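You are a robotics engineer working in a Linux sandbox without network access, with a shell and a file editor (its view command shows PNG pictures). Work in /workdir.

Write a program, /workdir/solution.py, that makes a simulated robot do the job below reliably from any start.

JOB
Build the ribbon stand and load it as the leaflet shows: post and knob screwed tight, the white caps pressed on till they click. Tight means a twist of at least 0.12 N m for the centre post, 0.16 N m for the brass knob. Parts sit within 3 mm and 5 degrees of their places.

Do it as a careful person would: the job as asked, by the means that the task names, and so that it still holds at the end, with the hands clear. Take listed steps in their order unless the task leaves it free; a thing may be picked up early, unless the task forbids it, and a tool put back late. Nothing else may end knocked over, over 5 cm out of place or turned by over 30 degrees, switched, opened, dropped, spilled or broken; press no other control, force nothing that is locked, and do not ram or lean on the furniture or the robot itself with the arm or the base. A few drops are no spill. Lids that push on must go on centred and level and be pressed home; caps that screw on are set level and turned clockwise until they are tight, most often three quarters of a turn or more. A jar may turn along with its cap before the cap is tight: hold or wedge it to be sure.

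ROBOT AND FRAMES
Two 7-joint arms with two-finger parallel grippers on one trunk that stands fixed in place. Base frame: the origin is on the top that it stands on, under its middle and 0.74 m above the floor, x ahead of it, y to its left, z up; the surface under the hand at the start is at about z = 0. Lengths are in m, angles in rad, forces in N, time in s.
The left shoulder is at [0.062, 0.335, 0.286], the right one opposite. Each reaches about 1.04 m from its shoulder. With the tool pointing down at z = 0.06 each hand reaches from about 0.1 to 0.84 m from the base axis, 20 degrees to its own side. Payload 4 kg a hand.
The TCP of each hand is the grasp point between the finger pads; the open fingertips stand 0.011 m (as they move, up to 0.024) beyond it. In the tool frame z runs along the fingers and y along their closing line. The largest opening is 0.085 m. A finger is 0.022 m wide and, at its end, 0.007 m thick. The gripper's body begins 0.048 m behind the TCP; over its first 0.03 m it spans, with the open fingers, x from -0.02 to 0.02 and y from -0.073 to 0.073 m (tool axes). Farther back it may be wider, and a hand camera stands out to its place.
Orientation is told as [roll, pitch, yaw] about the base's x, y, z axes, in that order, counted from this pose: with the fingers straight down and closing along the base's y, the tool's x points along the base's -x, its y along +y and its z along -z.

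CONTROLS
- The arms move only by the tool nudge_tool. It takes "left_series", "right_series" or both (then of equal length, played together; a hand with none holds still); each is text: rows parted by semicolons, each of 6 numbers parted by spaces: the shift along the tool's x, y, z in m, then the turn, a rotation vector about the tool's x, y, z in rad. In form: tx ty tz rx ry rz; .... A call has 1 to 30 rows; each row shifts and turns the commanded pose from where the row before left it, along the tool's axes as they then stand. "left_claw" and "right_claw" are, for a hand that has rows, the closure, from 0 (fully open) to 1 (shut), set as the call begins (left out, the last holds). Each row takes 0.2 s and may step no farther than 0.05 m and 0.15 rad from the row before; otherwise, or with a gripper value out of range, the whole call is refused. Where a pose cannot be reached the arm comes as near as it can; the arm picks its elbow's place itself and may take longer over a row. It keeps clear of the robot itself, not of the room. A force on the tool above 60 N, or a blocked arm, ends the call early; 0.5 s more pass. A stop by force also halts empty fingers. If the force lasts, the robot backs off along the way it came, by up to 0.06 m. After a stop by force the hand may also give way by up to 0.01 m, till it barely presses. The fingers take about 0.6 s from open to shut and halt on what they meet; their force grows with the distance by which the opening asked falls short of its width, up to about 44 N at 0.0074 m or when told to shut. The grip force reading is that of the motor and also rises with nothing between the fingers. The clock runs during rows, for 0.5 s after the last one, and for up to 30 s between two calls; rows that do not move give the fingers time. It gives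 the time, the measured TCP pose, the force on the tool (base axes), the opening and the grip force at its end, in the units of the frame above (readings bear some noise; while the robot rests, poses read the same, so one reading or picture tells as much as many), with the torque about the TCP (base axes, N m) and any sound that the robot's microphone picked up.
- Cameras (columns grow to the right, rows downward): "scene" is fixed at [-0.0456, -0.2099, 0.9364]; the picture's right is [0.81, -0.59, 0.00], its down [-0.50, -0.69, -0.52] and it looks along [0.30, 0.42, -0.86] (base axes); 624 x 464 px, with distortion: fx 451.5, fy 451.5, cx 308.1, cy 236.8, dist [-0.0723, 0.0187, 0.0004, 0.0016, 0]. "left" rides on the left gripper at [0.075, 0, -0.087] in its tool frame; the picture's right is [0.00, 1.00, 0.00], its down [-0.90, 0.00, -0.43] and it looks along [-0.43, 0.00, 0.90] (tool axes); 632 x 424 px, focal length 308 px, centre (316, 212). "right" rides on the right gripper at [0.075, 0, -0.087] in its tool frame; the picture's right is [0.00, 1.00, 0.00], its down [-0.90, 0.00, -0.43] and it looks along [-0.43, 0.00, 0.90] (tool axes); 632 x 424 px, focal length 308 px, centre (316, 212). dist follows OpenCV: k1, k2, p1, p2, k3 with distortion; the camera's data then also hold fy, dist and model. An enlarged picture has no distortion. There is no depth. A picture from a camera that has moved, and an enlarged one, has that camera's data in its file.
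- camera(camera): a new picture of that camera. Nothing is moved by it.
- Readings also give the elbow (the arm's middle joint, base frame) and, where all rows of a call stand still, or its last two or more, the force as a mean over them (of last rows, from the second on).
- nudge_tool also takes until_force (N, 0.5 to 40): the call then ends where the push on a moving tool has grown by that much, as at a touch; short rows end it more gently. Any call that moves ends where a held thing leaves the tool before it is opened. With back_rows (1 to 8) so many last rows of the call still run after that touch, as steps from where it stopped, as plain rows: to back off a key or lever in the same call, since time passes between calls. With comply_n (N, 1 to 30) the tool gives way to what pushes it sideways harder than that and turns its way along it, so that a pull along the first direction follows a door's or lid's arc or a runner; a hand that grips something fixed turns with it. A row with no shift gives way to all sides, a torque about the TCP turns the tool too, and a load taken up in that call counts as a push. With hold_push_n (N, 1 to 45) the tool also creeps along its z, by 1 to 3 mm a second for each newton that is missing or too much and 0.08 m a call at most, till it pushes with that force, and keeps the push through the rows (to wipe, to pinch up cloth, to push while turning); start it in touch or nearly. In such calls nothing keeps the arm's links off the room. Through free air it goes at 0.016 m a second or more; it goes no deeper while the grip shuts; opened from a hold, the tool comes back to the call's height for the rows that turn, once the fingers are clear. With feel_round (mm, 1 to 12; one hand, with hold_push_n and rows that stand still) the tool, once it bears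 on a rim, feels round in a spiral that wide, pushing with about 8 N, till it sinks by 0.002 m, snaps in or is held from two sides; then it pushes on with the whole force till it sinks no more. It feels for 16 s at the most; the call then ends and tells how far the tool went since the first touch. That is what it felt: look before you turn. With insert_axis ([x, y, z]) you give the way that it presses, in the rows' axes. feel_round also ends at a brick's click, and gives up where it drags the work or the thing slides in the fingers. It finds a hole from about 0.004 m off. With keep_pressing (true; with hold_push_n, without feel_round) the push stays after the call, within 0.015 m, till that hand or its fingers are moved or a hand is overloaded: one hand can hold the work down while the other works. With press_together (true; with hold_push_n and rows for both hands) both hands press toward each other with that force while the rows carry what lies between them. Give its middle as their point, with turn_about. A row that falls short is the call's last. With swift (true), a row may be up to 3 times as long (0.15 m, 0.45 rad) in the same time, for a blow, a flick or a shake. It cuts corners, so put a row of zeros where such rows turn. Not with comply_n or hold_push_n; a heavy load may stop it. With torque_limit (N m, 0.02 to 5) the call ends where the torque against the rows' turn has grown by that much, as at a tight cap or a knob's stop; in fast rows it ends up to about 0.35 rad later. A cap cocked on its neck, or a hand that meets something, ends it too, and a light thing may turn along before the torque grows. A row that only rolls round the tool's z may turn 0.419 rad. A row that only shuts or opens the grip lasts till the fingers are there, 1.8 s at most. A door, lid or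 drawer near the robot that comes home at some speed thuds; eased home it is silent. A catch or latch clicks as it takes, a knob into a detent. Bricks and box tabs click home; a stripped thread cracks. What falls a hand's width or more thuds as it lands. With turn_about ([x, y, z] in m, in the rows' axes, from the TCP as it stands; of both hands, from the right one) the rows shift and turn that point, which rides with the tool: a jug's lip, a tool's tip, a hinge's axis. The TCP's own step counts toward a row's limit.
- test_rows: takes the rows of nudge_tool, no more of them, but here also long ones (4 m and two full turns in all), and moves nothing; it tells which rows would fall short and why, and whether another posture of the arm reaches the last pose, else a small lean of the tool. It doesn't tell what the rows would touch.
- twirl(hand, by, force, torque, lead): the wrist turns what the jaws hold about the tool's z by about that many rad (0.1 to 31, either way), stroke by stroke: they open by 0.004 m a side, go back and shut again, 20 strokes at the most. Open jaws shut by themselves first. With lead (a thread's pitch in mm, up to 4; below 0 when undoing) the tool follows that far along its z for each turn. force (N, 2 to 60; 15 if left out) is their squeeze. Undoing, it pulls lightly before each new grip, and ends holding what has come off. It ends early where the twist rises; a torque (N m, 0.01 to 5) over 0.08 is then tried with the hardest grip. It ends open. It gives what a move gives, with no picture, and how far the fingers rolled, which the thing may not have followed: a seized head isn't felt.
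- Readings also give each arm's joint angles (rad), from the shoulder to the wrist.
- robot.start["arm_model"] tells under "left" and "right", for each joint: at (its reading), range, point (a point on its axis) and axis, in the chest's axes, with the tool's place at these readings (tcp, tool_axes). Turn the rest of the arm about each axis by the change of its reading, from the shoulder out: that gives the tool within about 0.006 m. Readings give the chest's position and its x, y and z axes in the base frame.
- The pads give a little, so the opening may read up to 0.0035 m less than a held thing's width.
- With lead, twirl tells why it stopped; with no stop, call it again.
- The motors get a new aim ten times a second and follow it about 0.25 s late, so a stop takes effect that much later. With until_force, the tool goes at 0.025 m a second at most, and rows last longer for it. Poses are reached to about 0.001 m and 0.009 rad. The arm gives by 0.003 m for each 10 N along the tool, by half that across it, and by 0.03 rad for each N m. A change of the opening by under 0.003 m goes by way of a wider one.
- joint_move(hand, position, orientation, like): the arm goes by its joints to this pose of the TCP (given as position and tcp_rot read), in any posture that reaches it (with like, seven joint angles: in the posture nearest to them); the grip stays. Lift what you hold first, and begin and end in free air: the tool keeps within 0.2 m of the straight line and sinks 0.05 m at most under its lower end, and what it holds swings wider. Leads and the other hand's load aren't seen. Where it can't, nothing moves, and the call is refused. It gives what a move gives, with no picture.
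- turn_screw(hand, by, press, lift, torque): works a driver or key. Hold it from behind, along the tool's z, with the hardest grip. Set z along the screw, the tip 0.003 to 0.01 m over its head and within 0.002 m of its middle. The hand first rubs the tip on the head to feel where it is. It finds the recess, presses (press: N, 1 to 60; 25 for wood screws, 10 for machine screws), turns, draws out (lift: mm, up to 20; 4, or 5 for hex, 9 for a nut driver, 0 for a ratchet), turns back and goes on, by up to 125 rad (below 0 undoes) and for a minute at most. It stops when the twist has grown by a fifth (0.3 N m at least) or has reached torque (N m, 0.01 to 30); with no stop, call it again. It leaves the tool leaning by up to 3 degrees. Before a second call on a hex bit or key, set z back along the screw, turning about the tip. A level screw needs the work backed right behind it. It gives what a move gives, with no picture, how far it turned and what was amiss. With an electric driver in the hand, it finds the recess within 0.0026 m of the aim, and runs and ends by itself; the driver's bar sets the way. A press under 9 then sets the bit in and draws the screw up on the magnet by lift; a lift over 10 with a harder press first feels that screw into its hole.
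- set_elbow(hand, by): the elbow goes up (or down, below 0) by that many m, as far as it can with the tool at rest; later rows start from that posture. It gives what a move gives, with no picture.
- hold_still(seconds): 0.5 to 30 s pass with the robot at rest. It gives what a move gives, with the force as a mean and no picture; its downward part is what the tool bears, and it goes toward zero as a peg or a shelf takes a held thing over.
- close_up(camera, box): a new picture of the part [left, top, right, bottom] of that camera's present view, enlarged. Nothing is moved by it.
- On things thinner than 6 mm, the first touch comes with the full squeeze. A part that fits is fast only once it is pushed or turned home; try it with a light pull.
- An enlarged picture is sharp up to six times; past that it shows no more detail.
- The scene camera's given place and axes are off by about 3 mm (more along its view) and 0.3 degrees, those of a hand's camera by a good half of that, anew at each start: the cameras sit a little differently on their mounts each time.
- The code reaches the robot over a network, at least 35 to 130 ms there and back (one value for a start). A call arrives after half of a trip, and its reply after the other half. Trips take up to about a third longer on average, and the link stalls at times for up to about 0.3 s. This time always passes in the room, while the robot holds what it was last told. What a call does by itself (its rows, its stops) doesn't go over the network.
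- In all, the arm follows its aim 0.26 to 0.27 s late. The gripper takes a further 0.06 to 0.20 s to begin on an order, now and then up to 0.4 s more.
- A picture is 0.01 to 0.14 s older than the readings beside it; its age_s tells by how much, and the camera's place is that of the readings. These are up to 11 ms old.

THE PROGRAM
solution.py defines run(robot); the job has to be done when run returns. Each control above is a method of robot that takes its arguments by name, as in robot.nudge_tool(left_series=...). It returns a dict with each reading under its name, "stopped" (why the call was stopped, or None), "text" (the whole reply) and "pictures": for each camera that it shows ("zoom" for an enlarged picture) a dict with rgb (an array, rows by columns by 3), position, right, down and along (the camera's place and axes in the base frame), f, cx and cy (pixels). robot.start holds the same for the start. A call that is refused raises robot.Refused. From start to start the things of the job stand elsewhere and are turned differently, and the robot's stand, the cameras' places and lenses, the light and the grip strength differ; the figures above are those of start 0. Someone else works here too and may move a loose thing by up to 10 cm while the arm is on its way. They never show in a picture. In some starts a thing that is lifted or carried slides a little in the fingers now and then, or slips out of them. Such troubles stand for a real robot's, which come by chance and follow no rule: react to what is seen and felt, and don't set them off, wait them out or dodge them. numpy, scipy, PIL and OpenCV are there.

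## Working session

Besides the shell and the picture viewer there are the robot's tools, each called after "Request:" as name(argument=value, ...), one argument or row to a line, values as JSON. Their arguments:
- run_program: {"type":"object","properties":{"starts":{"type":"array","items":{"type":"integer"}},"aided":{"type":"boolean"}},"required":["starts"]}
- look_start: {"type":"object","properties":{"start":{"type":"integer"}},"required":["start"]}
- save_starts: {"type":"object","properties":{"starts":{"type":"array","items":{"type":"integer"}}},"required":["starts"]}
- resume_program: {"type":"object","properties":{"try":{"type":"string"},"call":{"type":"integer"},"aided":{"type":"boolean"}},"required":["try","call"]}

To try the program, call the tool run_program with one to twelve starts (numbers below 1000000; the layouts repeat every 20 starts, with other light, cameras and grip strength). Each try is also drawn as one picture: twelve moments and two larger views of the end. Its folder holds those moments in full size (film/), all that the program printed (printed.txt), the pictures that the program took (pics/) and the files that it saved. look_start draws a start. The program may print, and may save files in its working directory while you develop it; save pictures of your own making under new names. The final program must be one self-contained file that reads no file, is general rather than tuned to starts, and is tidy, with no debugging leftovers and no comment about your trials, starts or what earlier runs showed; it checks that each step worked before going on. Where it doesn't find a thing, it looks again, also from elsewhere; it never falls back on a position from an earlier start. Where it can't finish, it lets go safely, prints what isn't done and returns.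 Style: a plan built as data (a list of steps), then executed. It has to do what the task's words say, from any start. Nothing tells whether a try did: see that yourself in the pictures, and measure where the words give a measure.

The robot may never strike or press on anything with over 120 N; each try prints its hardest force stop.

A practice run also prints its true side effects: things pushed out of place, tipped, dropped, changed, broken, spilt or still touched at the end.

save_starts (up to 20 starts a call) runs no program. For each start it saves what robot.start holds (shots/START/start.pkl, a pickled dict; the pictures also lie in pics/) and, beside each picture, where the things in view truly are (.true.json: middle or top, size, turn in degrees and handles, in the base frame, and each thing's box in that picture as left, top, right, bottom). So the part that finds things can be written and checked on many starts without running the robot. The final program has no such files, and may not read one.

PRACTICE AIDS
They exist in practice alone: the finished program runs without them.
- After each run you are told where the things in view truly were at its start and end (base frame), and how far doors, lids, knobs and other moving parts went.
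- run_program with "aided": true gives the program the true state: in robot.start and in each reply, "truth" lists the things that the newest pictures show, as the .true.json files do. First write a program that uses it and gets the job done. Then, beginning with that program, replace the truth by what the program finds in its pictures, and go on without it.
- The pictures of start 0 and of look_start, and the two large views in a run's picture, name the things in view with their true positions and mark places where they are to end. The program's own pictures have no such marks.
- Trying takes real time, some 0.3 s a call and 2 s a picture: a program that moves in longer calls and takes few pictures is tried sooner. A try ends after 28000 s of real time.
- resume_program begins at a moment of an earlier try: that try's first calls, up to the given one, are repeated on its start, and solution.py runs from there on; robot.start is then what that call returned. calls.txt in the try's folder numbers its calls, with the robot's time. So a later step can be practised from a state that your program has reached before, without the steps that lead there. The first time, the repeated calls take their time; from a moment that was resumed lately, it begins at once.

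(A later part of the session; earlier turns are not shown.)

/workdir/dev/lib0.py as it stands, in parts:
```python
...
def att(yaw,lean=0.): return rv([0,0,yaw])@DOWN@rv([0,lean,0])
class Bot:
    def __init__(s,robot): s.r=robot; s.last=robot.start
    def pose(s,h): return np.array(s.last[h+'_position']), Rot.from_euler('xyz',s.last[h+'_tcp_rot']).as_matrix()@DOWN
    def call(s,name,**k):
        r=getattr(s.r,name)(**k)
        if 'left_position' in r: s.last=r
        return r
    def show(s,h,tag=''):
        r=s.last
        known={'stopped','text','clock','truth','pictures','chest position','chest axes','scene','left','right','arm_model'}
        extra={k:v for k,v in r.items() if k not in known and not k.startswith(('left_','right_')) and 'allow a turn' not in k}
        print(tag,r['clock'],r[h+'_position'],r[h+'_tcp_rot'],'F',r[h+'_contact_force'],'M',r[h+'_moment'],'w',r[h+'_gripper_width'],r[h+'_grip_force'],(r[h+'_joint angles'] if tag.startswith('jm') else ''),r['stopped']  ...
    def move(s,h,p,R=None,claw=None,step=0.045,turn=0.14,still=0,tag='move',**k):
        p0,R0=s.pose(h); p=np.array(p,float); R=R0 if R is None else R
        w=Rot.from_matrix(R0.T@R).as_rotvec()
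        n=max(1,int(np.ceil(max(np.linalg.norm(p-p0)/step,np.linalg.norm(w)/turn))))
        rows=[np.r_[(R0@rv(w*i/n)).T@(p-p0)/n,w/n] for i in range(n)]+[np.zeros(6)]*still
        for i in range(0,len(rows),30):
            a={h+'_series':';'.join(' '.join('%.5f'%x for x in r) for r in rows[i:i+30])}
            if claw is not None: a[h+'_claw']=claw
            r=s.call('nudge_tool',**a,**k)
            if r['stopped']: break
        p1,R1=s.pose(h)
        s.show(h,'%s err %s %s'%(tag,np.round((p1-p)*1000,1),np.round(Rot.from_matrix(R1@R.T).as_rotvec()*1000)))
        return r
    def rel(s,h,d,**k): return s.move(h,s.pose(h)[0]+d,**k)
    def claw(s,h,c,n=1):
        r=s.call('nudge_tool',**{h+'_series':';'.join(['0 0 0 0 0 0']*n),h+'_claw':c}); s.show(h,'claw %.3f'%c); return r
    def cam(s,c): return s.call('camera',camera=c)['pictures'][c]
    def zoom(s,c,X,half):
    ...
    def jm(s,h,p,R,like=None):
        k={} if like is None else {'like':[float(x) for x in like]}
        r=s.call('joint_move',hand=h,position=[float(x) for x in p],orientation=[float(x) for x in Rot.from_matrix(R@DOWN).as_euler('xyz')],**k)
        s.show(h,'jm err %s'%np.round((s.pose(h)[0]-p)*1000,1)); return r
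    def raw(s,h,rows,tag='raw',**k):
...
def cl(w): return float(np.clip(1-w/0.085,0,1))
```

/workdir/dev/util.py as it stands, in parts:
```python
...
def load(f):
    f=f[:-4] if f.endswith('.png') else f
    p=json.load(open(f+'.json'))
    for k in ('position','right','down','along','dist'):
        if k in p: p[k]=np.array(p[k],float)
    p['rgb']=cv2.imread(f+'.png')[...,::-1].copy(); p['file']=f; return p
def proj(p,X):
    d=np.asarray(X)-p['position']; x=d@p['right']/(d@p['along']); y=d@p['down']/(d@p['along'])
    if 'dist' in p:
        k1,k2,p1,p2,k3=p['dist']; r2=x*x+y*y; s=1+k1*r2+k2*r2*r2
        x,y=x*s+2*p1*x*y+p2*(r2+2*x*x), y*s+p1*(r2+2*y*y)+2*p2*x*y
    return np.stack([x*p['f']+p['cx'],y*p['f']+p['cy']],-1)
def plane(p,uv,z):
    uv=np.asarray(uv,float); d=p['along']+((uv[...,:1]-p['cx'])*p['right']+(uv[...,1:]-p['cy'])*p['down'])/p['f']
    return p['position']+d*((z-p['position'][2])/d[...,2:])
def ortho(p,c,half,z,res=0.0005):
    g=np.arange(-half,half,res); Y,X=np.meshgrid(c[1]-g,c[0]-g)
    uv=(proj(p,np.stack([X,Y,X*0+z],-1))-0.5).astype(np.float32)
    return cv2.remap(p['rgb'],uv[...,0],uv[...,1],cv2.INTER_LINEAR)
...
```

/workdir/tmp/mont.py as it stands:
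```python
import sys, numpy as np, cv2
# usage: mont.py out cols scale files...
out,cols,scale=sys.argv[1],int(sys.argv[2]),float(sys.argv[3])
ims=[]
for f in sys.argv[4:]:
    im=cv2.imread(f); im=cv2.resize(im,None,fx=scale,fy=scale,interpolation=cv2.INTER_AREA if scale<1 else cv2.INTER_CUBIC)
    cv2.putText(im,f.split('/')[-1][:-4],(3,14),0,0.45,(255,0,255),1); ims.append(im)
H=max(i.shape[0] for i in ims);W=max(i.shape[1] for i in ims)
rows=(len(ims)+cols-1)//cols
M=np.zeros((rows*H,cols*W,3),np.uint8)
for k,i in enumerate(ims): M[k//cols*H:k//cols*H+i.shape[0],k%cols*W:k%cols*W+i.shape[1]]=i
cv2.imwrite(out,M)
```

Request:
run_program(
  starts=[9],
  aided=true,
)

```text
start 9: the program ran to its end; ended at 48 s after 41 calls; force stops 0; side effects: stand post is still touched; picture: runs/005_start9/film.png
truly, at the start (base frame, m): stand peg middle [0.42, 0.47, 0.076], turned -90.0 degrees; stand peg middle [0.42, 0.42, 0.076], turned -90.0 degrees; stand peg middle [0.42, 0.37, 0.076], turned -90.0 degrees; ribbon spool middle [0.33, -0.092, 0.02], turned -90.0 degrees; ribbon spool middle [0.443, -0.177, 0.02], turned -139.0 degrees; ribbon spool middle [0.452, 0.171, 0.02], turned -90.0 degrees; tape roll middle [0.216, -0.018, 0.02], turned -99.0 degrees; tape roll middle [0.33, -0.008, 0.02], turned -90.0 degrees; tape roll middle [0.458, -0.273, 0.013], turned -150.0 degrees; twine bobbin middle [0.35, -0.173, 0.02], turned 13.0 degrees; twine bobbin middle [0.438, -0.038, 0.02], turned -46.0 degrees; top plate middle [0.289, 0.432, 0.027], turned -80.0 degrees; centre post middle [0.42, 0.315, 0.066], turned -90.0 degrees; peg cap middle [0.177, 0.066, 0.01], turned 87.0 degrees; peg cap middle [0.529, 0.39, 0.01], turned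 -54.0 degrees; peg cap middle [0.108, 0.243, 0.01], turned 168.0 degrees
truly, at the end (base frame, m): stand peg middle [0.42, 0.47, 0.076], turned -90.0 degrees; stand peg middle [0.42, 0.42, 0.076], turned -90.0 degrees; stand peg middle [0.42, 0.37, 0.076], turned -90.0 degrees; ribbon spool middle [0.33, -0.092, 0.02], turned -90.0 degrees; ribbon spool middle [0.443, -0.177, 0.02], turned -139.0 degrees; ribbon spool middle [0.452, 0.171, 0.02], turned -90.0 degrees; tape roll middle [0.216, -0.018, 0.02], turned -99.0 degrees; tape roll middle [0.33, -0.008, 0.02], turned -90.0 degrees; tape roll middle [0.458, -0.273, 0.013], turned -150.0 degrees; twine bobbin middle [0.095, -0.173, 0.013], turned 123.0 degrees; twine bobbin middle [0.35, -0.173, 0.02], turned 13.0 degrees; twine bobbin middle [0.438, -0.038, 0.02], turned -46.0 degrees; top plate middle [0.289, 0.432, 0.027], turned -80.0 degrees; centre post middle [0.315, 0.15, 0.091], turned -90.0 degrees; peg cap middle [0.177, 0.066, 0.01], turned 87.0 degrees; peg cap middle [0.529, 0.39, 0.01], turned -54.0 degrees
w': -54.0, 'tilt': 0, 'foot_top_z': [0.0, 0.019]}, {'name': 'peg cap', 'centre': [0.108, 0.243, 0.01], 'size': [0.02, 0.02, 0.019], 'yaw': 168.0, 'tilt': 0, 'foot_top_z': [0.0, 0.019]}], 'pictures': {}}
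move err [-1.1 -1.   0.5] [-3.  0. -0.] 33.6 [0.4189, 0.314, 0.1705] [0.0, -0.003, -1.571] F [-0.2, -0.7, 0.1] M [-0.01, 0.01, 0.0] w 0.0506 0.1   
move err [1.2 0.8 0.4] [-5. -0.  2.] 36.1 [0.4212, 0.3158, 0.0884] [0.0, -0.005, -1.569] F [-0.9, -0.4, 0.1] M [-0.02, -0.03, -0.01] w 0.0506 0.1   
claw 1.000 37.4 [0.421, 0.3157, 0.0883] [0.0, -0.005, -1.569] F [-0.5, -0.2, 0.1] M [-0.04, 0.03, -0.01] w 0.0221 20.7   
move err [ 0.6 -0.8 -0. ] [0. 0. 0.] 40.2 [0.4216, 0.3149, 0.1883] [0.0, -0.005, -1.569] F [-0.3, -0.5, -0.7] M [0.01, 0.02, -0.01] w 0.0221 21.1   
move err [-1.   1.1 -2.3] [ 2. -0. -1.] 42.6 [0.3142, 0.1508, 0.1477] [0.0, 0.002, -1.572] F [-0.2, -0.8, -0.4] M [0.0, 0.02, -0.01] w 0.0221 20.7   
move err [0.3 0.3 0.2] [ 2. -0. -3.] 44.2 [0.3155, 0.15, 0.1252] [0.0, 0.002, -1.574] F [-0.5, -1.2, -1.1] M [-0.01, 0.01, 0.03] w 0.0221 20.4   
move err [-0.1  0.6  8.6] [ 1. -0. -2.] 47.7 [0.3151, 0.1503, 0.1136] [0.0, 0.001, -1.573] F [-0.2, 0.9, 0.0] M [0.06, 0.05, -0.01] w 0.0221 20.5  stopped in row 14 (left hand): the force on the tool changed by as much as was asked; the commanded pose now lies on the row's line, as far along as the tool got {'stopped in row 14 (left hand)': "the force on the tool changed by as much as was asked; the commanded pose now lies on the row's line, as far along as the tool got"}
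clock: 47.7
left_position: [0.3151, 0.1503, 0.1136]
left_tcp_rot: [0.0, 0.001, -1.573]
left_contact_force: [-0.2, 0.9, 0.0]
left_moment: [0.06, 0.05, -0.01]
left_gripper_width: 0.0221
left_grip_force: 20.5
left_joint angles: [0.485, 0.339, -0.157, 2.213, 0.096, 0.597, -2.283]
left_elbow: [0.186, 0.2732, 0.6829]
right_position: [0.3502, -0.2997, 0.3002]
right_tcp_rot: [0.0, 0.002, -3.142]
right_contact_force: [0.4, -0.2, 0.2]
right_moment: [-0.01, 0.02, -0.01]
right_gripper_width: 0.0851
right_grip_force: 0.0
right_joint angles: [0.082, -0.017, -0.017, 1.902, 0.0, 1.257, -0.098]
right_elbow: [0.0517, -0.3367, 0.7054]
left joints allow a turn about the tool's z of: [6.283, -2.269]
chest position: [0.0001, -0.0001, 0.2858]
chest axes: [[1.0, 0.0, 0.0], [0.0, 1.0, 0.0], [0.0, 0.0, 1.0]]
stopped in row 14 (left hand): the force on the tool changed by as much as was asked; the commanded pose now lies on the row's line, as far along as the tool got
```

```bash
cd /workdir/runs/005_start9; head -26 printed.txt | sed 's/ F .* w / w /' | cut -c1-420; cd pics; python3 /workdir/tmp/mont.py /workdir/tmp/m.png 4 0.75 $(ls *.png | grep -v ^000)
```

```text
jm err [0.1 0.2 0.2] 7.9 [0.3501, -0.2998, 0.3002] [0.0, 0.002, 3.142] w 0.0851 0.0 [0.08, -0.017, -0.016, 1.902, 0.0, 1.257, -0.098]  
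jm err [-0.2  0.2  0. ] 10.8 [0.3148, 0.1502, 0.25] [0.002, 0.003, -1.571] w 0.0853 0.0 [0.449, 0.086, -0.18, 1.967, 0.021, 1.091, -2.21]  
zero 12.2 [0.3151, 0.1502, 0.2501] [0.0, 0.003, -1.569] w 0.0853 0.0   
zero 13.1 [0.3151, 0.1502, 0.2502] [0.0, 0.002, -1.569] w 0.0853 0.1   
zero 13.9 [0.3151, 0.1502, 0.2501] [0.0, 0.002, -1.569] w 0.0853 0.1   
x 0.0003 14.8 [0.3151, 0.1502, 0.2501] [0.0, 0.002, -1.569] w 0.0853 0.0   
x 0.0003 15.6 [0.3151, 0.1502, 0.2501] [0.0, 0.002, -1.569] w 0.0853 0.0   
x 0.0003 16.5 [0.3151, 0.1502, 0.2501] [0.0, 0.002, -1.569] w 0.0853 0.1   
x 0.0003 17.4 [0.3146, 0.1512, 0.2501] [0.0, 0.002, -1.567] w 0.0853 0.0   
x -0.0003 18.2 [0.3147, 0.1511, 0.2501] [0.0, 0.002, -1.569] w 0.0853 0.0   
x -0.0003 19.1 [0.3147, 0.1511, 0.2501] [0.0, 0.002, -1.569] w 0.0853 0.0   
x -0.0003 19.9 [0.315, 0.1501, 0.2501] [0.0, 0.004, -1.569] w 0.0853 0.1   
x -0.0003 20.8 [0.315, 0.1502, 0.2501] [0.0, 0.002, -1.569] w 0.0853 0.1   
x 0.001 21.6 [0.3145, 0.1511, 0.25] [0.0, 0.002, -1.567] w 0.0853 0.1   
x 0.001 22.5 [0.3153, 0.1524, 0.2501] [0.0, 0.002, -1.569] w 0.0853 0.0   
x -0.001 23.3 [0.3147, 0.1512, 0.2503] [0.0, 0.002, -1.569] w 0.0853 0.1   
x -0.001 24.2 [0.315, 0.1499, 0.2501] [0.0, 0.003, -1.569] w 0.0853 0.1   
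rx 0.003 25.1 [0.315, 0.15, 0.2501] [0.0, 0.002, -1.569] w 0.0853 0.0   
rx 0.003 25.9 [0.3152, 0.15, 0.2501] [-0.007, 0.0, -1.569] w 0.0853 0.2   
rx -0.003 26.8 [0.3151, 0.15, 0.2501] [-0.007, 0.0, -1.569] w 0.0853 0.0   
rx -0.003 27.6 [0.3148, 0.15, 0.2501] [0.0, 0.004, -1.569] w 0.0853 0.1   
z 28.5 [0.315, 0.15, 0.2447] [0.0, 0.004, -1.569] w 0.0853 0.1   
z 29.3 [0.3149, 0.1501, 0.2402] [0.0, 0.004, -1.569] w 0.0853 0.0   
z 30.2 [0.3149, 0.1498, 0.2347] [0.0, 0.004, -1.569] w 0.0853 0.0   
z 31.0 [0.3151, 0.1498, 0.2293] [0.0, 0.004, -1.569] w 0.0853 0.0   
{'stopped': None, 'text': 'left hand would fall short: row 2 (row 2: joint 4 at its end (1 is at the shoulder); short by 0.358 m and 0.0 rad; no clear posture reaches the last pose from here)', 'left hand would fall short': 'row 2 (row 2: joint 4 at its end (1 is at the shoulder); short by 0.358 m and 0.0 rad; no clear posture reaches the last pose from here)', 'truth': [{'name': 'stand peg', 'centre': [0.42, 0.47, 0
```

View /workdir/tmp/m.png

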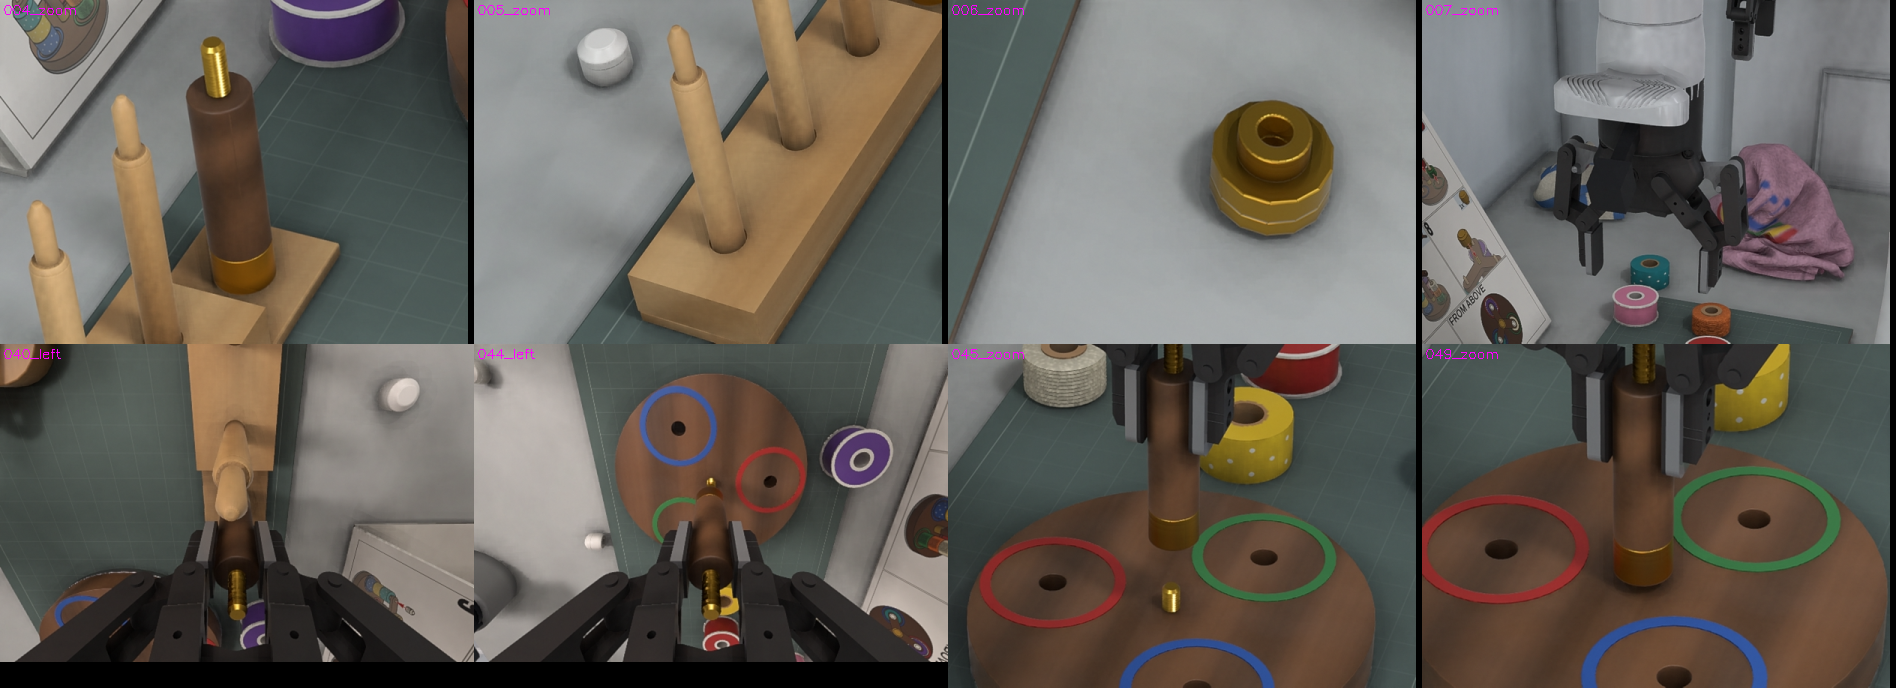

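```bash
cd /workdir; tail -3 runs/005_start9/calls.txt
cat >> dev/lib0.py <<'E'
def truth(b,name,cam='scene'):
    r=b.call('camera',camera=cam)
    if cam=='scene': b.scene=r['pictures']['scene']
    print('   truth',[(t['centre'],t['yaw'],t['tilt'],t['foot_top_z'],{k:v for k,v in t.items() if k not in('name','centre','yaw','tilt','foot_top_z','size','box')}) for t in r['truth'] if t['name']==name])
E
sed -i "s/and 'allow a turn' not in k}/and 'allow a turn' not in k and not k.startswith('stopped in')}/; s/r\['stopped'\] or ''/(r['stopped'] or '')[:150]/" dev/lib0.py
cat > dev/t1.py <<'E'
def run(robot):
    b=Bot(robot); h='left'; t=time.time(); truth(b,'centre post')
    for i in range(5):
        r=b.call('twirl',hand=h,by=4.0,force=20,torque=0.2,lead=1.5); b.show(h,'twirl'); print(time.time()-t)
        truth(b,'centre post')
    b.zoom('scene',[0.315,0.15,0.07],0.08)
E
cat dev/lib0.py dev/t1.py > solution.py
```

```text
39 44.2 s nudge_tool
40 47.7 s nudge_tool
41 47.8 s close_up
```

Request:
resume_program(
  try="runs/005_start9",
  call=40,
  aided=true,
)

```text
start 9: the program ran to its end; ended at 146 s after 12 calls; force stops 0; side effects: none; picture: runs/006_start9/film.png
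truly, at the start (base frame, m): stand peg middle [0.42, 0.47, 0.076], turned -90.0 degrees; stand peg middle [0.42, 0.42, 0.076], turned -90.0 degrees; stand peg middle [0.42, 0.37, 0.076], turned -90.0 degrees; ribbon spool middle [0.33, -0.092, 0.02], turned -90.0 degrees; ribbon spool middle [0.443, -0.177, 0.02], turned -139.0 degrees; ribbon spool middle [0.452, 0.171, 0.02], turned -90.0 degrees; tape roll middle [0.216, -0.018, 0.02], turned -99.0 degrees; tape roll middle [0.33, -0.008, 0.02], turned -90.0 degrees; tape roll middle [0.458, -0.273, 0.013], turned -150.0 degrees; twine bobbin middle [0.35, -0.173, 0.02], turned 13.0 degrees; twine bobbin middle [0.438, -0.038, 0.02], turned -46.0 degrees; top plate middle [0.289, 0.432, 0.027], turned -80.0 degrees; centre post middle [0.42, 0.315, 0.066], turned -90.0 degrees; peg cap middle [0.177, 0.066, 0.01], turned 87.0 degrees; peg cap middle [0.529, 0.39, 0.01], turned -54.0 degrees; peg cap middle [0.108, 0.243, 0.01], turned 168.0 degrees
truly, at the end (base frame, m): stand peg middle [0.42, 0.47, 0.076], turned -90.0 degrees; stand peg middle [0.42, 0.42, 0.076], turned -90.0 degrees; stand peg middle [0.42, 0.37, 0.076], turned -90.0 degrees; ribbon spool middle [0.33, -0.092, 0.02], turned -90.0 degrees; ribbon spool middle [0.443, -0.177, 0.02], turned -139.0 degrees; ribbon spool middle [0.452, 0.171, 0.02], turned -90.0 degrees; tape roll middle [0.216, -0.018, 0.02], turned -99.0 degrees; tape roll middle [0.33, -0.008, 0.02], turned -90.0 degrees; tape roll middle [0.458, -0.273, 0.013], turned -150.0 degrees; twine bobbin middle [0.095, -0.173, 0.013], turned 123.0 degrees; twine bobbin middle [0.35, -0.173, 0.02], turned 13.0 degrees; twine bobbin middle [0.438, -0.038, 0.02], turned -46.0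 degrees; top plate middle [0.289, 0.432, 0.027], turned -80.0 degrees; centre post middle [0.315, 0.15, 0.087], turned -157.0 degrees; peg cap middle [0.177, 0.066, 0.01], turned 87.0 degrees; peg cap middle [0.529, 0.39, 0.01], turned -54.0 degrees
   truth [([0.315, 0.15, 0.091], -90.0, 0, [0.038, 0.143], {})]
twirl 58.0 [0.3144, 0.1485, 0.1127] [0.0, 0.0, 0.712] F [-0.4, 0.3, 0.0] M [0.0, 0.04, -0.02] w 0.0326 0.0   {'fingers rolled': 3.997, 'strokes': 2}
27.019122838974
   truth [([0.315, 0.15, 0.09], 41.0, 0, [0.038, 0.143], {})]
twirl 78.0 [0.3156, 0.1494, 0.112] [0.002, -0.002, -0.126] F [0.3, -0.2, 1.0] M [0.04, 0.03, -0.01] w 0.0326 0.1   {'fingers rolled': 3.997, 'strokes': 3}
63.78457975387573
   truth [([0.315, 0.15, 0.089], 171.0, 0, [0.037, 0.142], {})]
twirl 97.5 [0.315, 0.1497, 0.111] [0.002, -0.005, -0.962] F [0.5, -0.5, 0.6] M [0.03, 0.0, 0.01] w 0.0326 0.1   {'fingers rolled': 3.997, 'strokes': 2}
101.02240562438965
   truth [([0.315, 0.15, 0.089], -58.0, 0, [0.036, 0.141], {})]
twirl 126.2 [0.3152, 0.1496, 0.1104] [-0.003, -0.011, 1.328] F [-0.4, 1.3, 0.1] M [-0.01, -0.01, 0.0] w 0.0326 0.0   {'fingers rolled': 3.997, 'strokes': 3}
150.3604028224945
   truth [([0.315, 0.15, 0.088], 73.0, 0, [0.035, 0.14], {})]
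twirl 146.0 [0.3152, 0.1496, 0.1097] [0.002, -0.005, 0.483] F [-0.1, -0.7, 0.3] M [0.01, -0.01, 0.0] w 0.0326 0.1   {'fingers rolled': 3.997, 'strokes': 3}
188.5808084011078
   truth [([0.315, 0.15, 0.087], -157.0, 0, [0.034, 0.139], {})]
```

```bash
cd /workdir; tail -3 runs/006_start9/calls.txt; python3 - <<'E'
s=open('dev/lib0.py').read()
s=s.replace("def __init__(s,robot): s.r=robot; s.last=robot.start","def __init__(s,robot): s.r=robot; s.last=robot.start; s.cmd={h:s.pose(h) for h in('left','right')}")
s=s.replace("p0,R0=s.pose(h); p=np.array","p0,R0=s.cmd[h]; p=np.array")
s=s.replace("        p1,R1=s.pose(h)\n","        p1,R1=s.pose(h); s.cmd[h]=(p,R)\n        if 'hold_push_n' in k or 'comply_n' in k: s.cmd[h]=(p1,R)\n        elif r['stopped']:\n            d=(p-p0)/(np.linalg.norm(p-p0)+1e-9); s.cmd[h]=(p0+d*((p1-p0)@d),R)\n")
s=s.replace("s.move(h,s.pose(h)[0]+d,**k)","s.move(h,s.cmd[h][0]+d,**k)")
s=s.replace("        s.show(h,'jm err","        s.cmd[h]=(np.array(p,float),R); s.show(h,'jm err")
open('dev/lib0.py','w').write(s)
E
cat > dev/t1.py <<'E'
def run(robot):
    b=Bot(robot); h='left'; t=time.time()
    r=b.call('twirl',hand=h,by=12.0,force=20,torque=0.2,lead=1.25); b.show(h,'twirl'); print(time.time()-t, r['text'].split('chest axes')[1])
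    truth(b,'centre post'); b.cmd[h]=b.pose(h)
    b.rel(h,[0,0,0.12],claw=cl(0.04)); b.cam(h)
    C=np.array([0.315,0.15,0]); R=att(-np.pi/2); like=[0.3,0.3,0,1.7,0,1.2,-1.8]
    H=[C+0.055*np.array([np.cos(a),np.sin(a),0]) for a in (0,2.0944,-2.0944)]
    for y,k,yaw,e in ((0.37,2,-2.094,[0,0,0]),(0.42,0,-3.14,[0.001,0,0]),(0.47,1,-1.047,[0.0025,0,0])):
        b.jm(h,[0.42,y,0.24],R,like)
        b.move(h,[0.42,y,0.112],claw=cl(0.035),step=0.02)
        b.claw(h,1)
        b.rel(h,[0,0,0.16],step=0.02)
        b.jm(h,H[k]+e+[0,0,0.27],att(yaw),like)
        b.move(h,H[k]+e+[0,0,0.14],step=0.02); b.cam(h)
        b.move(h,H[k]+e+[0,0,0.105],step=0.002,until_force=4)
        if b.pose(h)[0][2]>0.12:
            b.move(h,b.cmd[h][0],still=2,hold_push_n=8,feel_round=4)
        b.claw(h,cl(0.035)); b.rel(h,[0,0,0.13]); truth(b,'stand peg'); print(time.time()-t)
    b.jm(h,[0.35,0.45,0.3],att(np.pi),like)
    b.zoom('scene',[0.315,0.15,0.07],0.09)
E
cat dev/lib0.py dev/t1.py > solution.py
```

```text
50 146.0 s twirl
51 146.1 s camera
52 146.3 s close_up
```

Request:
resume_program(
  try="runs/006_start9",
  call=50,
  aided=true,
)

```text
start 9: the program ran to its end; ended at 298 s after 41 calls; force stops 0; side effects: none; picture: runs/007_start9/film.png
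truly, at the start (base frame, m): stand peg middle [0.42, 0.47, 0.076], turned -90.0 degrees; stand peg middle [0.42, 0.42, 0.076], turned -90.0 degrees; stand peg middle [0.42, 0.37, 0.076], turned -90.0 degrees; ribbon spool middle [0.33, -0.092, 0.02], turned -90.0 degrees; ribbon spool middle [0.443, -0.177, 0.02], turned -139.0 degrees; ribbon spool middle [0.452, 0.171, 0.02], turned -90.0 degrees; tape roll middle [0.216, -0.018, 0.02], turned -99.0 degrees; tape roll middle [0.33, -0.008, 0.02], turned -90.0 degrees; tape roll middle [0.458, -0.273, 0.013], turned -150.0 degrees; twine bobbin middle [0.35, -0.173, 0.02], turned 13.0 degrees; twine bobbin middle [0.438, -0.038, 0.02], turned -46.0 degrees; top plate middle [0.289, 0.432, 0.027], turned -80.0 degrees; centre post middle [0.42, 0.315, 0.066], turned -90.0 degrees; peg cap middle [0.177, 0.066, 0.01], turned 87.0 degrees; peg cap middle [0.529, 0.39, 0.01], turned -54.0 degrees; peg cap middle [0.108, 0.243, 0.01], turned 168.0 degrees
truly, at the end (base frame, m): stand peg middle [0.256, 0.303, 0.013], turned -107.0 degrees; stand peg middle [0.371, 0.15, 0.076], turned -180.0 degrees; stand peg middle [0.287, 0.101, 0.076], turned -108.0 degrees; ribbon spool middle [0.33, -0.092, 0.02], turned -90.0 degrees; ribbon spool middle [0.443, -0.177, 0.02], turned -139.0 degrees; ribbon spool middle [0.452, 0.171, 0.02], turned -90.0 degrees; tape roll middle [0.216, -0.018, 0.02], turned -99.0 degrees; tape roll middle [0.33, -0.008, 0.02], turned -90.0 degrees; tape roll middle [0.458, -0.273, 0.013], turned -150.0 degrees; twine bobbin middle [0.095, -0.173, 0.013], turned 123.0 degrees; twine bobbin middle [0.35, -0.173, 0.02], turned 13.0 degrees; twine bobbin middle [0.438, -0.038, 0.02],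 turned -46.0 degrees; top plate middle [0.289, 0.432, 0.027], turned -80.0 degrees; centre post middle [0.315, 0.15, 0.086], turned -84.0 degrees; peg cap middle [0.177, 0.066, 0.01], turned 87.0 degrees; peg cap middle [0.529, 0.39, 0.01], turned -54.0 degrees
, 0.1] M [-0.02, 0.0, 0.01] w 0.0345 0.1   
move err [0.  1.1 0.3] [ 0. -4.  2.] 251.1 [0.371, 0.1511, 0.2419] [0.0, 0.004, -3.138] F [0.1, 0.1, 0.5] M [0.01, 0.02, -0.04] w 0.0345 0.0   
   truth [([0.42, 0.47, 0.076], -90.0, 0, [0.013, 0.139], {}), ([0.371, 0.15, 0.076], -180.0, 0, [0.013, 0.139], {}), ([0.287, 0.101, 0.076], -108.0, 0, [0.013, 0.139], {})]
186.40152430534363
jm err [0.3 0.2 0.5] 254.7 [0.4203, 0.4702, 0.2405] [-0.002, 0.0, -1.571] F [-0.8, -0.1, 1.4] M [0.03, 0.01, 0.01] w 0.0345 0.0 [-0.318, 0.257, 0.07, 1.787, -0.017, 1.101, -1.176]  
move err [0.6 0.2 0.2] [ 0.  4. -0.] 256.8 [0.4206, 0.4702, 0.1122] [-0.004, 0.0, -1.571] F [0.0, -0.5, 0.1] M [0.03, -0.01, -0.03] w 0.0345 0.1   
claw 1.000 257.8 [0.4208, 0.4704, 0.1121] [-0.002, 0.0, -1.571] F [0.3, 0.0, 0.3] M [-0.01, 0.04, 0.0] w 0.0119 20.8   
move err [ 0.3 -0.2 -0.3] [ 2.  2. -0.] 260.4 [0.4203, 0.4698, 0.2717] [-0.002, 0.002, -1.571] F [-0.3, 0.3, 0.5] M [-0.03, 0.03, 0.0] w 0.0119 20.7   
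jm err [ 0.4 -0.2  0.7] 265.2 [0.2904, 0.1974, 0.2707] [0.0, -0.002, -1.047] F [0.4, 0.7, 0.2] M [-0.02, 0.01, 0.04] w 0.0119 20.8 [-0.288, -0.049, -0.754, 2.018, -0.038, 1.161, -2.545]  
move err [-0.6 -0.6  0.1] [-3.  1. -0.] 267.2 [0.2894, 0.197, 0.1401] [-0.002, -0.002, -1.047] F [-0.8, -0.9, -0.3] M [-0.02, 0.0, 0.02] w 0.0119 21.0   
move err [ 0.3 -0.1 27.1] [-1.  2. -0.] 269.3 [0.2903, 0.1975, 0.1321] [-0.002, 0.0, -1.047] F [0.3, 0.2, -0.2] M [-0.02, 0.01, -0.02] w 0.0119 20.5  stopped in row 6 (left hand): the force on the tool changed by as much as was asked; the commanded pose now lies on the row's line, as far along as th 
move err [-0.2 -0.3 -3.4] [  4.  -0. -21.] 286.3 [0.2898, 0.1973, 0.1287] [0.002, 0.003, -1.068] F [-1.7, 0.2, 9.0] M [-0.03, 0.07, -0.03] w 0.0119 20.8   {'the left tool went since the first touch': [-0.0009, 0.0, -0.0035]}
claw 0.588 288.1 [0.2899, 0.1972, 0.1287] [0.002, 0.002, -1.067] F [0.7, -1.3, -1.0] M [0.02, -0.01, 0.03] w 0.0349 0.1   
move err [-0.2  0.5 -3.9] [ 2. -4. -2.] 289.3 [0.2896, 0.1978, 0.2548] [0.005, 0.0, -1.049] F [0.7, 0.7, 0.0] M [0.01, 0.0, 0.02] w 0.0349 0.1   
   truth [([0.256, 0.303, 0.013], -107.0, 90, [0.005, 0.022], {}), ([0.371, 0.15, 0.076], -180.0, 0, [0.013, 0.139], {}), ([0.287, 0.101, 0.076], -108.0, 0, [0.013, 0.139], {})]
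265.93477177619934
jm err [0.5 0.2 0.7] 297.7 [0.3505, 0.4502, 0.3007] [-0.004, 0.0, -3.14] F [-0.9, 0.1, -0.9] M [-0.02, 0.0, -0.02] w 0.0349 0.1 [1.377, -0.337, 1.449, 1.874, 0.349, 1.325, -0.026]
```

```bash
cd /workdir/runs/007_start9; head -32 printed.txt | cut -c1-260 | grep -v '^claw'; cd pics; python3 /workdir/tmp/mont.py /workdir/tmp/m.png 3 0.8 $(ls *left.png *zoom.png | tail -5)
```

```text
twirl 187.2 [0.3151, 0.1502, 0.109] [-0.002, -0.016, 1.054] F [0.6, 0.1, -0.3] M [-0.02, -0.01, 0.0] w 0.0327 0.2  the twist at the wrist rose to the torque asked for {'fingers rolled': 5.533, 'strokes': 5}
72.27031755447388 : [[1.0, 0.0, 0.0], [0.0, 1.0, 0.0], [0.0, 0.0, 1.0]]
fingers rolled: 5.533
strokes: 5
stopped: the twist at the wrist rose to the torque asked for
   truth [([0.315, 0.15, 0.086], -84.0, 0, [0.033, 0.138], {})]
move err [ 0.3 -0.5  0. ] [-1. -3. -0.] 188.7 [0.3154, 0.1497, 0.229] [-0.005, -0.016, 1.054] F [1.2, 0.1, -0.3] M [-0.01, 0.06, 0.03] w 0.0399 0.1   
jm err [0.6 0.3 0.1] 197.0 [0.4206, 0.3703, 0.2401] [0.004, 0.0, -1.574] F [0.7, -0.3, -0.4] M [0.03, 0.0, 0.01] w 0.0399 0.1 [-0.017, 0.201, 0.117, 1.862, -0.026, 1.077, -1.422]  
move err [ 0.4 -0.5 -0.5] [-0.  2.  4.] 199.0 [0.4204, 0.3695, 0.1115] [-0.002, 0.0, -1.567] F [0.0, -0.3, -0.4] M [-0.01, 0.05, 0.0] w 0.0349 0.1   
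move err [-0.3 -0.1  0.3] [-0.  2.  4.] 203.2 [0.4197, 0.3699, 0.2723] [-0.002, 0.0, -1.567] F [0.2, 0.6, 0.2] M [-0.01, 0.02, -0.01] w 0.0121 20.8   
jm err [0.4 0.5 0.4] 205.4 [0.2879, 0.1029, 0.2704] [0.003, 0.0, -2.091] F [-0.2, -0.5, -0.1] M [0.0, -0.03, 0.0] w 0.0121 21.3 [0.545, 0.087, -0.257, 1.897, 0.024, 1.159, -1.859]  
move err [ 0.   0.9 -0.3] [-1. -2.  3.] 207.5 [0.2875, 0.1033, 0.1397] [0.002, 0.0, -2.091] F [0.2, 0.9, -0.9] M [-0.01, -0.05, -0.02] w 0.0121 20.1   
move err [ 0.3  1.  26.9] [-1. -2.  3.] 209.7 [0.2878, 0.1034, 0.1319] [0.002, 0.0, -2.091] F [-0.1, -0.6, 0.2] M [0.0, -0.01, 0.01] w 0.0121 20.5  stopped in row 7 (left hand): the force on the tool changed by as much as was asked; the commanded pose now lies
move err [ -2.4  -1.7 -22.8] [-17. -12.   2.] 226.1 [0.2851, 0.1007, 0.1091] [0.019, -0.009, -2.092] F [0.9, 0.1, 0.7] M [0.01, 0.02, -0.04] w 0.0118 21.3  stopped in row 3 (left hand): it sank and bears again, or is held from two sides; the commanded pose is 
move err [-1.3  1.5 -0.6] [-19. -15.   1.] 228.5 [0.2838, 0.1022, 0.2385] [0.023, -0.009, -2.093] F [0.2, 0.3, -0.1] M [0.0, 0.03, 0.01] w 0.0348 0.1   
   truth [([0.42, 0.47, 0.076], -90.0, 0, [0.013, 0.139], {}), ([0.421, 0.42, 0.076], -90.0, 0, [0.013, 0.139], {}), ([0.287, 0.101, 0.076], -108.0, 0, [0.013, 0.139], {})]
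148.81764459609985
jm err [ 0.3 -0.8  0.1] 232.2 [0.4203, 0.4192, 0.2401] [-0.002, -0.002, -1.569] F [0.4, -0.1, 1.2] M [-0.03, 0.02, -0.01] w 0.0348 0.0 [-0.15, 0.223, 0.12, 1.834, -0.031, 1.089, -1.29]  
move err [-1.  -0.3 -0.6] [-3.  3.  2.] 234.3 [0.419, 0.4197, 0.1114] [-0.003, -0.003, -1.569] F [-0.3, 0.1, -0.1] M [-0.02, 0.0, 0.02] w 0.0348 0.1   
move err [-0.1 -0.9  0.4] [-2.  2.  2.] 238.0 [0.4199, 0.4191, 0.2724] [-0.002, -0.002, -1.569] F [-0.6, -0.7, 0.6] M [0.0, 0.01, -0.01] w 0.0122 20.7   
jm err [ 0.1 -0.5 -0.1] 241.5 [0.3711, 0.1495, 0.2699] [0.0, 0.0, -3.135] F [-0.1, -0.8, -0.8] M [-0.02, 0.01, 0.01] w 0.0122 20.8 [-0.229, 0.288, -0.951, 1.777, 0.251, 1.206, -0.803]  
move err [ 0.4  0.1 -0.8] [0. 0. 0.] 244.3 [0.3714, 0.1501, 0.1392] [0.0, 0.0, -3.14] F [-0.4, 0.7, -0.7] M [-0.02, 0.0, 0.0] w 0.0122 20.8   
move err [-0.1 -0.3  6.6] [0. 0. 0.] 248.6 [0.3709, 0.1497, 0.1116] [0.0, 0.0, -3.14] F [0.1, 0.7, 0.3] M [0.02, -0.01, -0.01] w 0.0122 20.4  stopped in row 17 (left hand): the force on the tool changed by as much as was asked; the commanded pose now lies on t
move err [0.  1.1 0.3] [ 0. -4.  2.] 251.1 [0.371, 0.1511, 0.2419] [0.0, 0.004, -3.138] F [0.1, 0.1, 0.5] M [0.01, 0.02, -0.04] w 0.0345 0.0   
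   truth [([0.42, 0.47, 0.076], -90.0, 0, [0.013, 0.139], {}), ([0.371, 0.15, 0.076], -180.0, 0, [0.013, 0.139], {}), ([0.287, 0.101, 0.076], -108.0, 0, [0.013, 0.139], {})]
186.40152430534363
jm err [0.3 0.2 0.5] 254.7 [0.4203, 0.4702, 0.2405] [-0.002, 0.0, -1.571] F [-0.8, -0.1, 1.4] M [0.03, 0.01, 0.01] w 0.0345 0.0 [-0.318, 0.257, 0.07, 1.787, -0.017, 1.101, -1.176]  
move err [0.6 0.2 0.2] [ 0.  4. -0.] 256.8 [0.4206, 0.4702, 0.1122] [-0.004, 0.0, -1.571] F [0.0, -0.5, 0.1] M [0.03, -0.01, -0.03] w 0.0345 0.1   
```

View /workdir/tmp/m.png

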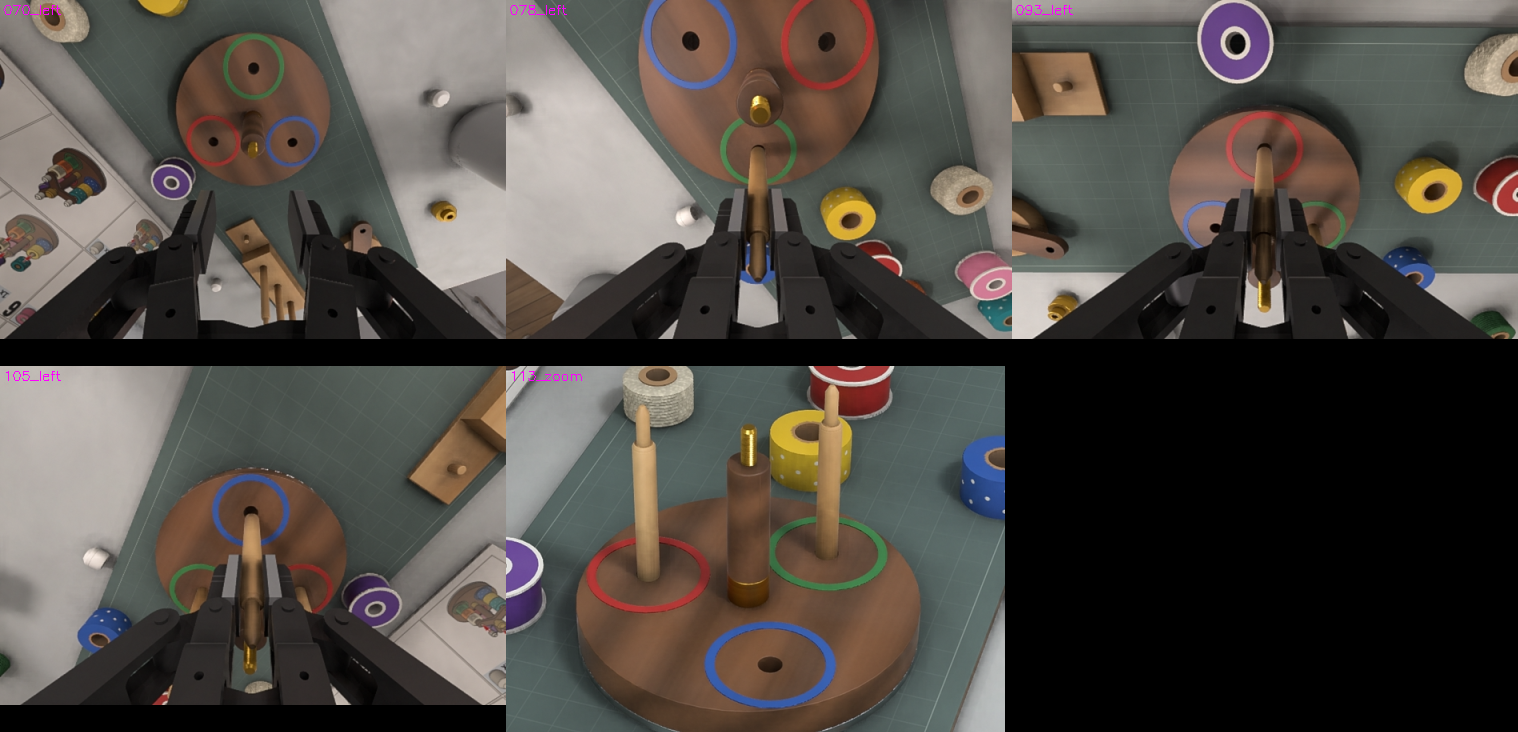

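```bash
cd /workdir; cat > tmp/a.py <<'E'
import sys; sys.path.insert(0,'dev')
from util import *
from scipy import ndimage as ni
def holes(p,c,z,half=0.075,res=0.0002,thr=55):
    o=ortho(p,c,half,z,res); g=o.max(2); m=g<thr; l,n=ni.label(m); out=[]
    for k in range(1,n+1):
        a=(l==k).sum()*res*res
        if 2e-5<a<2e-4: r,cc=ni.center_of_mass(l==k); out.append([c[0]+half-r*res,c[1]+half-cc*res,2*np.sqrt(a/np.pi)])
    return np.array(out)
for f in ['runs/004_start9/pics/036_left','runs/004_start9/pics/048_left','runs/004_start9/pics/019_left','runs/007_start9/pics/070_left']:
    H=holes(load(f),[0.315,0.15],0.033); c=H.mean(0); print(f,c,np.degrees(np.arctan2(H[:,1]-c[1],H[:,0]-c[0])))
p=load('runs/004_start9/pics/054_zoom')
print(plane(p,np.array([[235,355-339],[259,498-339],[170,578-339],[371,543-339],[205,365-339],[268,365-339],[289,472-339],[223,480-339],[266,538-339],[401,545-339]])/0.8,0.031))
print(plane(p,np.array([[183,488-339],[336,488-339]])/0.8,0.023))
for f,c,pts in (('004',[0.42,0.315],[[213,39],[221,93],[243,256],[243,268]]),('005',[0.42,0.47],[[678-474,28],[680-474,36],[689-474,78],[727-474,238]])):
    p=load(f'runs/005_start9/pics/{f}_zoom'); z=np.linspace(0,0.16,1601); uv=proj(p,np.c_[z*0+c[0],z*0+c[1],z])
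    print([z[np.argmin(abs(uv[:,1]-q[1]/0.75))] for q in pts])
E
python3 tmp/a.py; grep -n . runs/007_start9/calls.txt | sed -n '51,54p;76,82p'
```

```text
runs/004_start9/pics/036_left [0.3163 0.1501 0.011 ] [  -0.13   -120.0881  120.0926]
runs/004_start9/pics/048_left [0.3157 0.1486 0.0114] [   0.0072  120.0595 -120.0484]
runs/004_start9/pics/019_left [0.3428 0.1487 0.0097] [  49.7535  -54.6511    2.6563  138.9033 -140.389 ]
runs/007_start9/pics/070_left [0.3223 0.1551 0.0101] [  -7.9871   46.5299   30.2131  130.2834 -122.6346]
[[0.3301 0.4401 0.031 ]
 [0.2764 0.4304 0.031 ]
 [0.241  0.4725 0.031 ]
 [0.2571 0.3788 0.031 ]
 [0.3267 0.4523 0.031 ]
 [0.3267 0.4268 0.031 ]
 [0.287  0.4173 0.031 ]
 [0.2838 0.4462 0.031 ]
 [0.2593 0.4271 0.031 ]
 [0.2562 0.3649 0.031 ]]
[[0.2801 0.465  0.023 ]
 [0.2801 0.3953 0.023 ]]
[np.float64(0.1277), np.float64(0.10500000000000001), np.float64(0.0316), np.float64(0.025900000000000003)]
[np.float64(0.14850000000000002), np.float64(0.1449), np.float64(0.12560000000000002), np.float64(0.045700000000000005)]
51:51 187.2 s twirl
52:52 187.4 s camera
53:53 188.7 s nudge_tool
54:54 188.8 s camera
76:76 251.1 s nudge_tool
77:77 251.2 s camera
78:78 254.7 s joint_move
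79:79 256.8 s nudge_tool
80:80 257.8 s nudge_tool
81:81 260.4 s nudge_tool
82:82 265.2 s joint_move
```

```bash
cd /workdir; cat >> dev/lib0.py <<'E'
import cv2
from scipy.ndimage import map_coordinates
from scipy.optimize import least_squares
def proj(p,X):
    d=np.asarray(X)-p['position']; x=d@p['right']/(d@p['along']); y=d@p['down']/(d@p['along'])
    return np.stack([x*p['f']+p['cx']-0.5,y*p['f']+p['cy']-0.5],-1)
def rings(p,C):
    a=np.linspace(0,2*np.pi,72,endpoint=False); e=np.stack([np.cos(a),np.sin(a),0*a],-1)
    lab=cv2.cvtColor(p['rgb'].astype(np.float32)/255,cv2.COLOR_RGB2Lab); out=[]
    for k in range(3):
        c=np.array([C[0]+0.055*np.cos(k*2.0944),C[1]+0.055*np.sin(k*2.0944),0.033]); r=np.linspace(0.021,0.036,61)
        X=c+e[:,None]*r[None,:,None]; uv=proj(p,X)
        v=np.stack([map_coordinates(lab[...,j],[uv[...,1],uv[...,0]],order=1) for j in (1,2)],-1)
        d=(v-v[:,:5].mean(1,keepdims=True))@np.array([[1,0],[0,-1],[-1,0]][k]); w=np.clip(d-0.55*d.max(1,keepdims=True),0,None)+1e-9
        Y=((X*w[...,None]).sum(1)/w.sum(1)[:,None])[:,:2]*1000
        out.append(least_squares(lambda y:np.linalg.norm(Y-y[:2],axis=1)-y[2],np.r_[c[:2]*1000,29.7],loss='cauchy',f_scale=0.2).x/1000)
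    H=np.array(out); c=H.mean(0); print('   rings',c.round(4),np.degrees(np.arctan2(H[:,1]-c[1],H[:,0]-c[0])).round(1)); return H*[1,1,0]
E
python3 - <<'E'
import sys; sys.path.insert(0,'dev')
from util import load
from lib0 import rings
for f in ['runs/004_start9/pics/036_left','runs/007_start9/pics/070_left']: rings(load(f),[0.315,0.15])
E
cat > dev/t1.py <<'E'
def run(robot):
    b=Bot(robot); h='left'; t=time.time()
    C=np.array([0.315,0.15,0]); R=att(-np.pi/2); like=[0.3,0.3,0,1.7,0,1.2,-1.8]
    b.jm(h,C+[0,0,0.2],att(-np.pi/2),like); H1=rings(b.cam(h),C)
    b.jm(h,C+[0,0,0.2],att(np.pi/2),[0.3,0.3,0,1.7,0,1.2,1]); H=(H1+rings(b.cam(h),C))/2; C=H.mean(0)
    for y,k,yaw,e in ((0.47,1,-1.047,[0.0,0,0]),):
        b.jm(h,[0.42,y,0.24],R,like)
        b.move(h,[0.42,y,0.112],claw=cl(0.035),step=0.02)
        b.claw(h,1)
        b.rel(h,[0,0,0.16],step=0.02)
        b.jm(h,H[k]+e+[0,0,0.27],att(yaw),like)
        b.move(h,H[k]+e+[0,0,0.14],step=0.02)
        b.move(h,H[k]+e+[0,0,0.105],step=0.002,until_force=4)
        if b.pose(h)[0][2]>0.12:
            b.move(h,b.cmd[h][0],still=2,hold_push_n=8,feel_round=4)
        b.claw(h,cl(0.035)); b.rel(h,[0,0,0.13]); truth(b,'stand peg'); print(time.time()-t)
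    for xy,k,yaw,e,name in (([0.33,-0.092],0,3.14,[0,0,0],'ribbon spool'),([0.33,-0.008],1,-1.047,[0.003,0,0],'tape roll'),([0.438,-0.038],2,-2.094,[0.002,0,0],'twine bobbin')):
        b.jm(h,np.r_[xy,0.24],R,like)
        b.move(h,np.r_[xy,0.1],claw=cl(0.08),step=0.03); b.zoom(h,np.r_[xy,0.025],0.035)
        b.move(h,np.r_[xy,0.032],step=0.02)
        b.claw(h,1); b.rel(h,[0,0,0.2],step=0.03)
        b.jm(h,H[k]+e+[0,0,0.23],att(yaw),like)
        b.move(h,H[k]+e+[0,0,0.175],step=0.02); b.cam(h)
        b.move(h,H[k]+e+[0,0,0.07],step=0.005,until_force=4)
        b.zoom('scene',H[k]+[0,0,0.1],0.07)
        b.claw(h,cl(0.07)); b.rel(h,[0,0,0.15]); truth(b,name); print(time.time()-t)
    P=np.array([0.275,0.43,0]); a=np.radians(10); u=lambda a:np.array([np.cos(a),np.sin(a),0])
    b.jm(h,P+0.021*u(a)+[0,0,0.24],att(a+np.pi),[0,0.3,0,1.7,0,1.2,0])
    b.move(h,P+0.021*u(a)+[0,0,0.06],claw=cl(0.036),step=0.03)
    b.move(h,P+0.021*u(a)+[0,0,0.04],step=0.001,until_force=3); b.rel(h,[0,0,0.002])
    b.claw(h,1); b.rel(h,[0,0,0.2],step=0.03)
    a=np.arctan2(*(H[0]-C)[1::-1])
    b.jm(h,C+0.021*u(a)+[0,0,0.24],att(a+np.pi),[0,0.3,0,1.7,0,1.2,0])
    b.move(h,C+0.021*u(a)+[0,0,0.175],step=0.03); b.cam(h)
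    b.move(h,C+0.021*u(a)+[0,0,0.13],step=0.002,until_force=4); truth(b,'top plate'); b.zoom('scene',C+[0,0,0.12],0.07)
E
cat dev/lib0.py dev/t1.py > solution.py
```

```text
   rings [0.3162 0.1501 0.0297] [  -0.  120. -120.]
   rings [0.3153 0.1485 0.0299] [  -0.  120. -120.]
```

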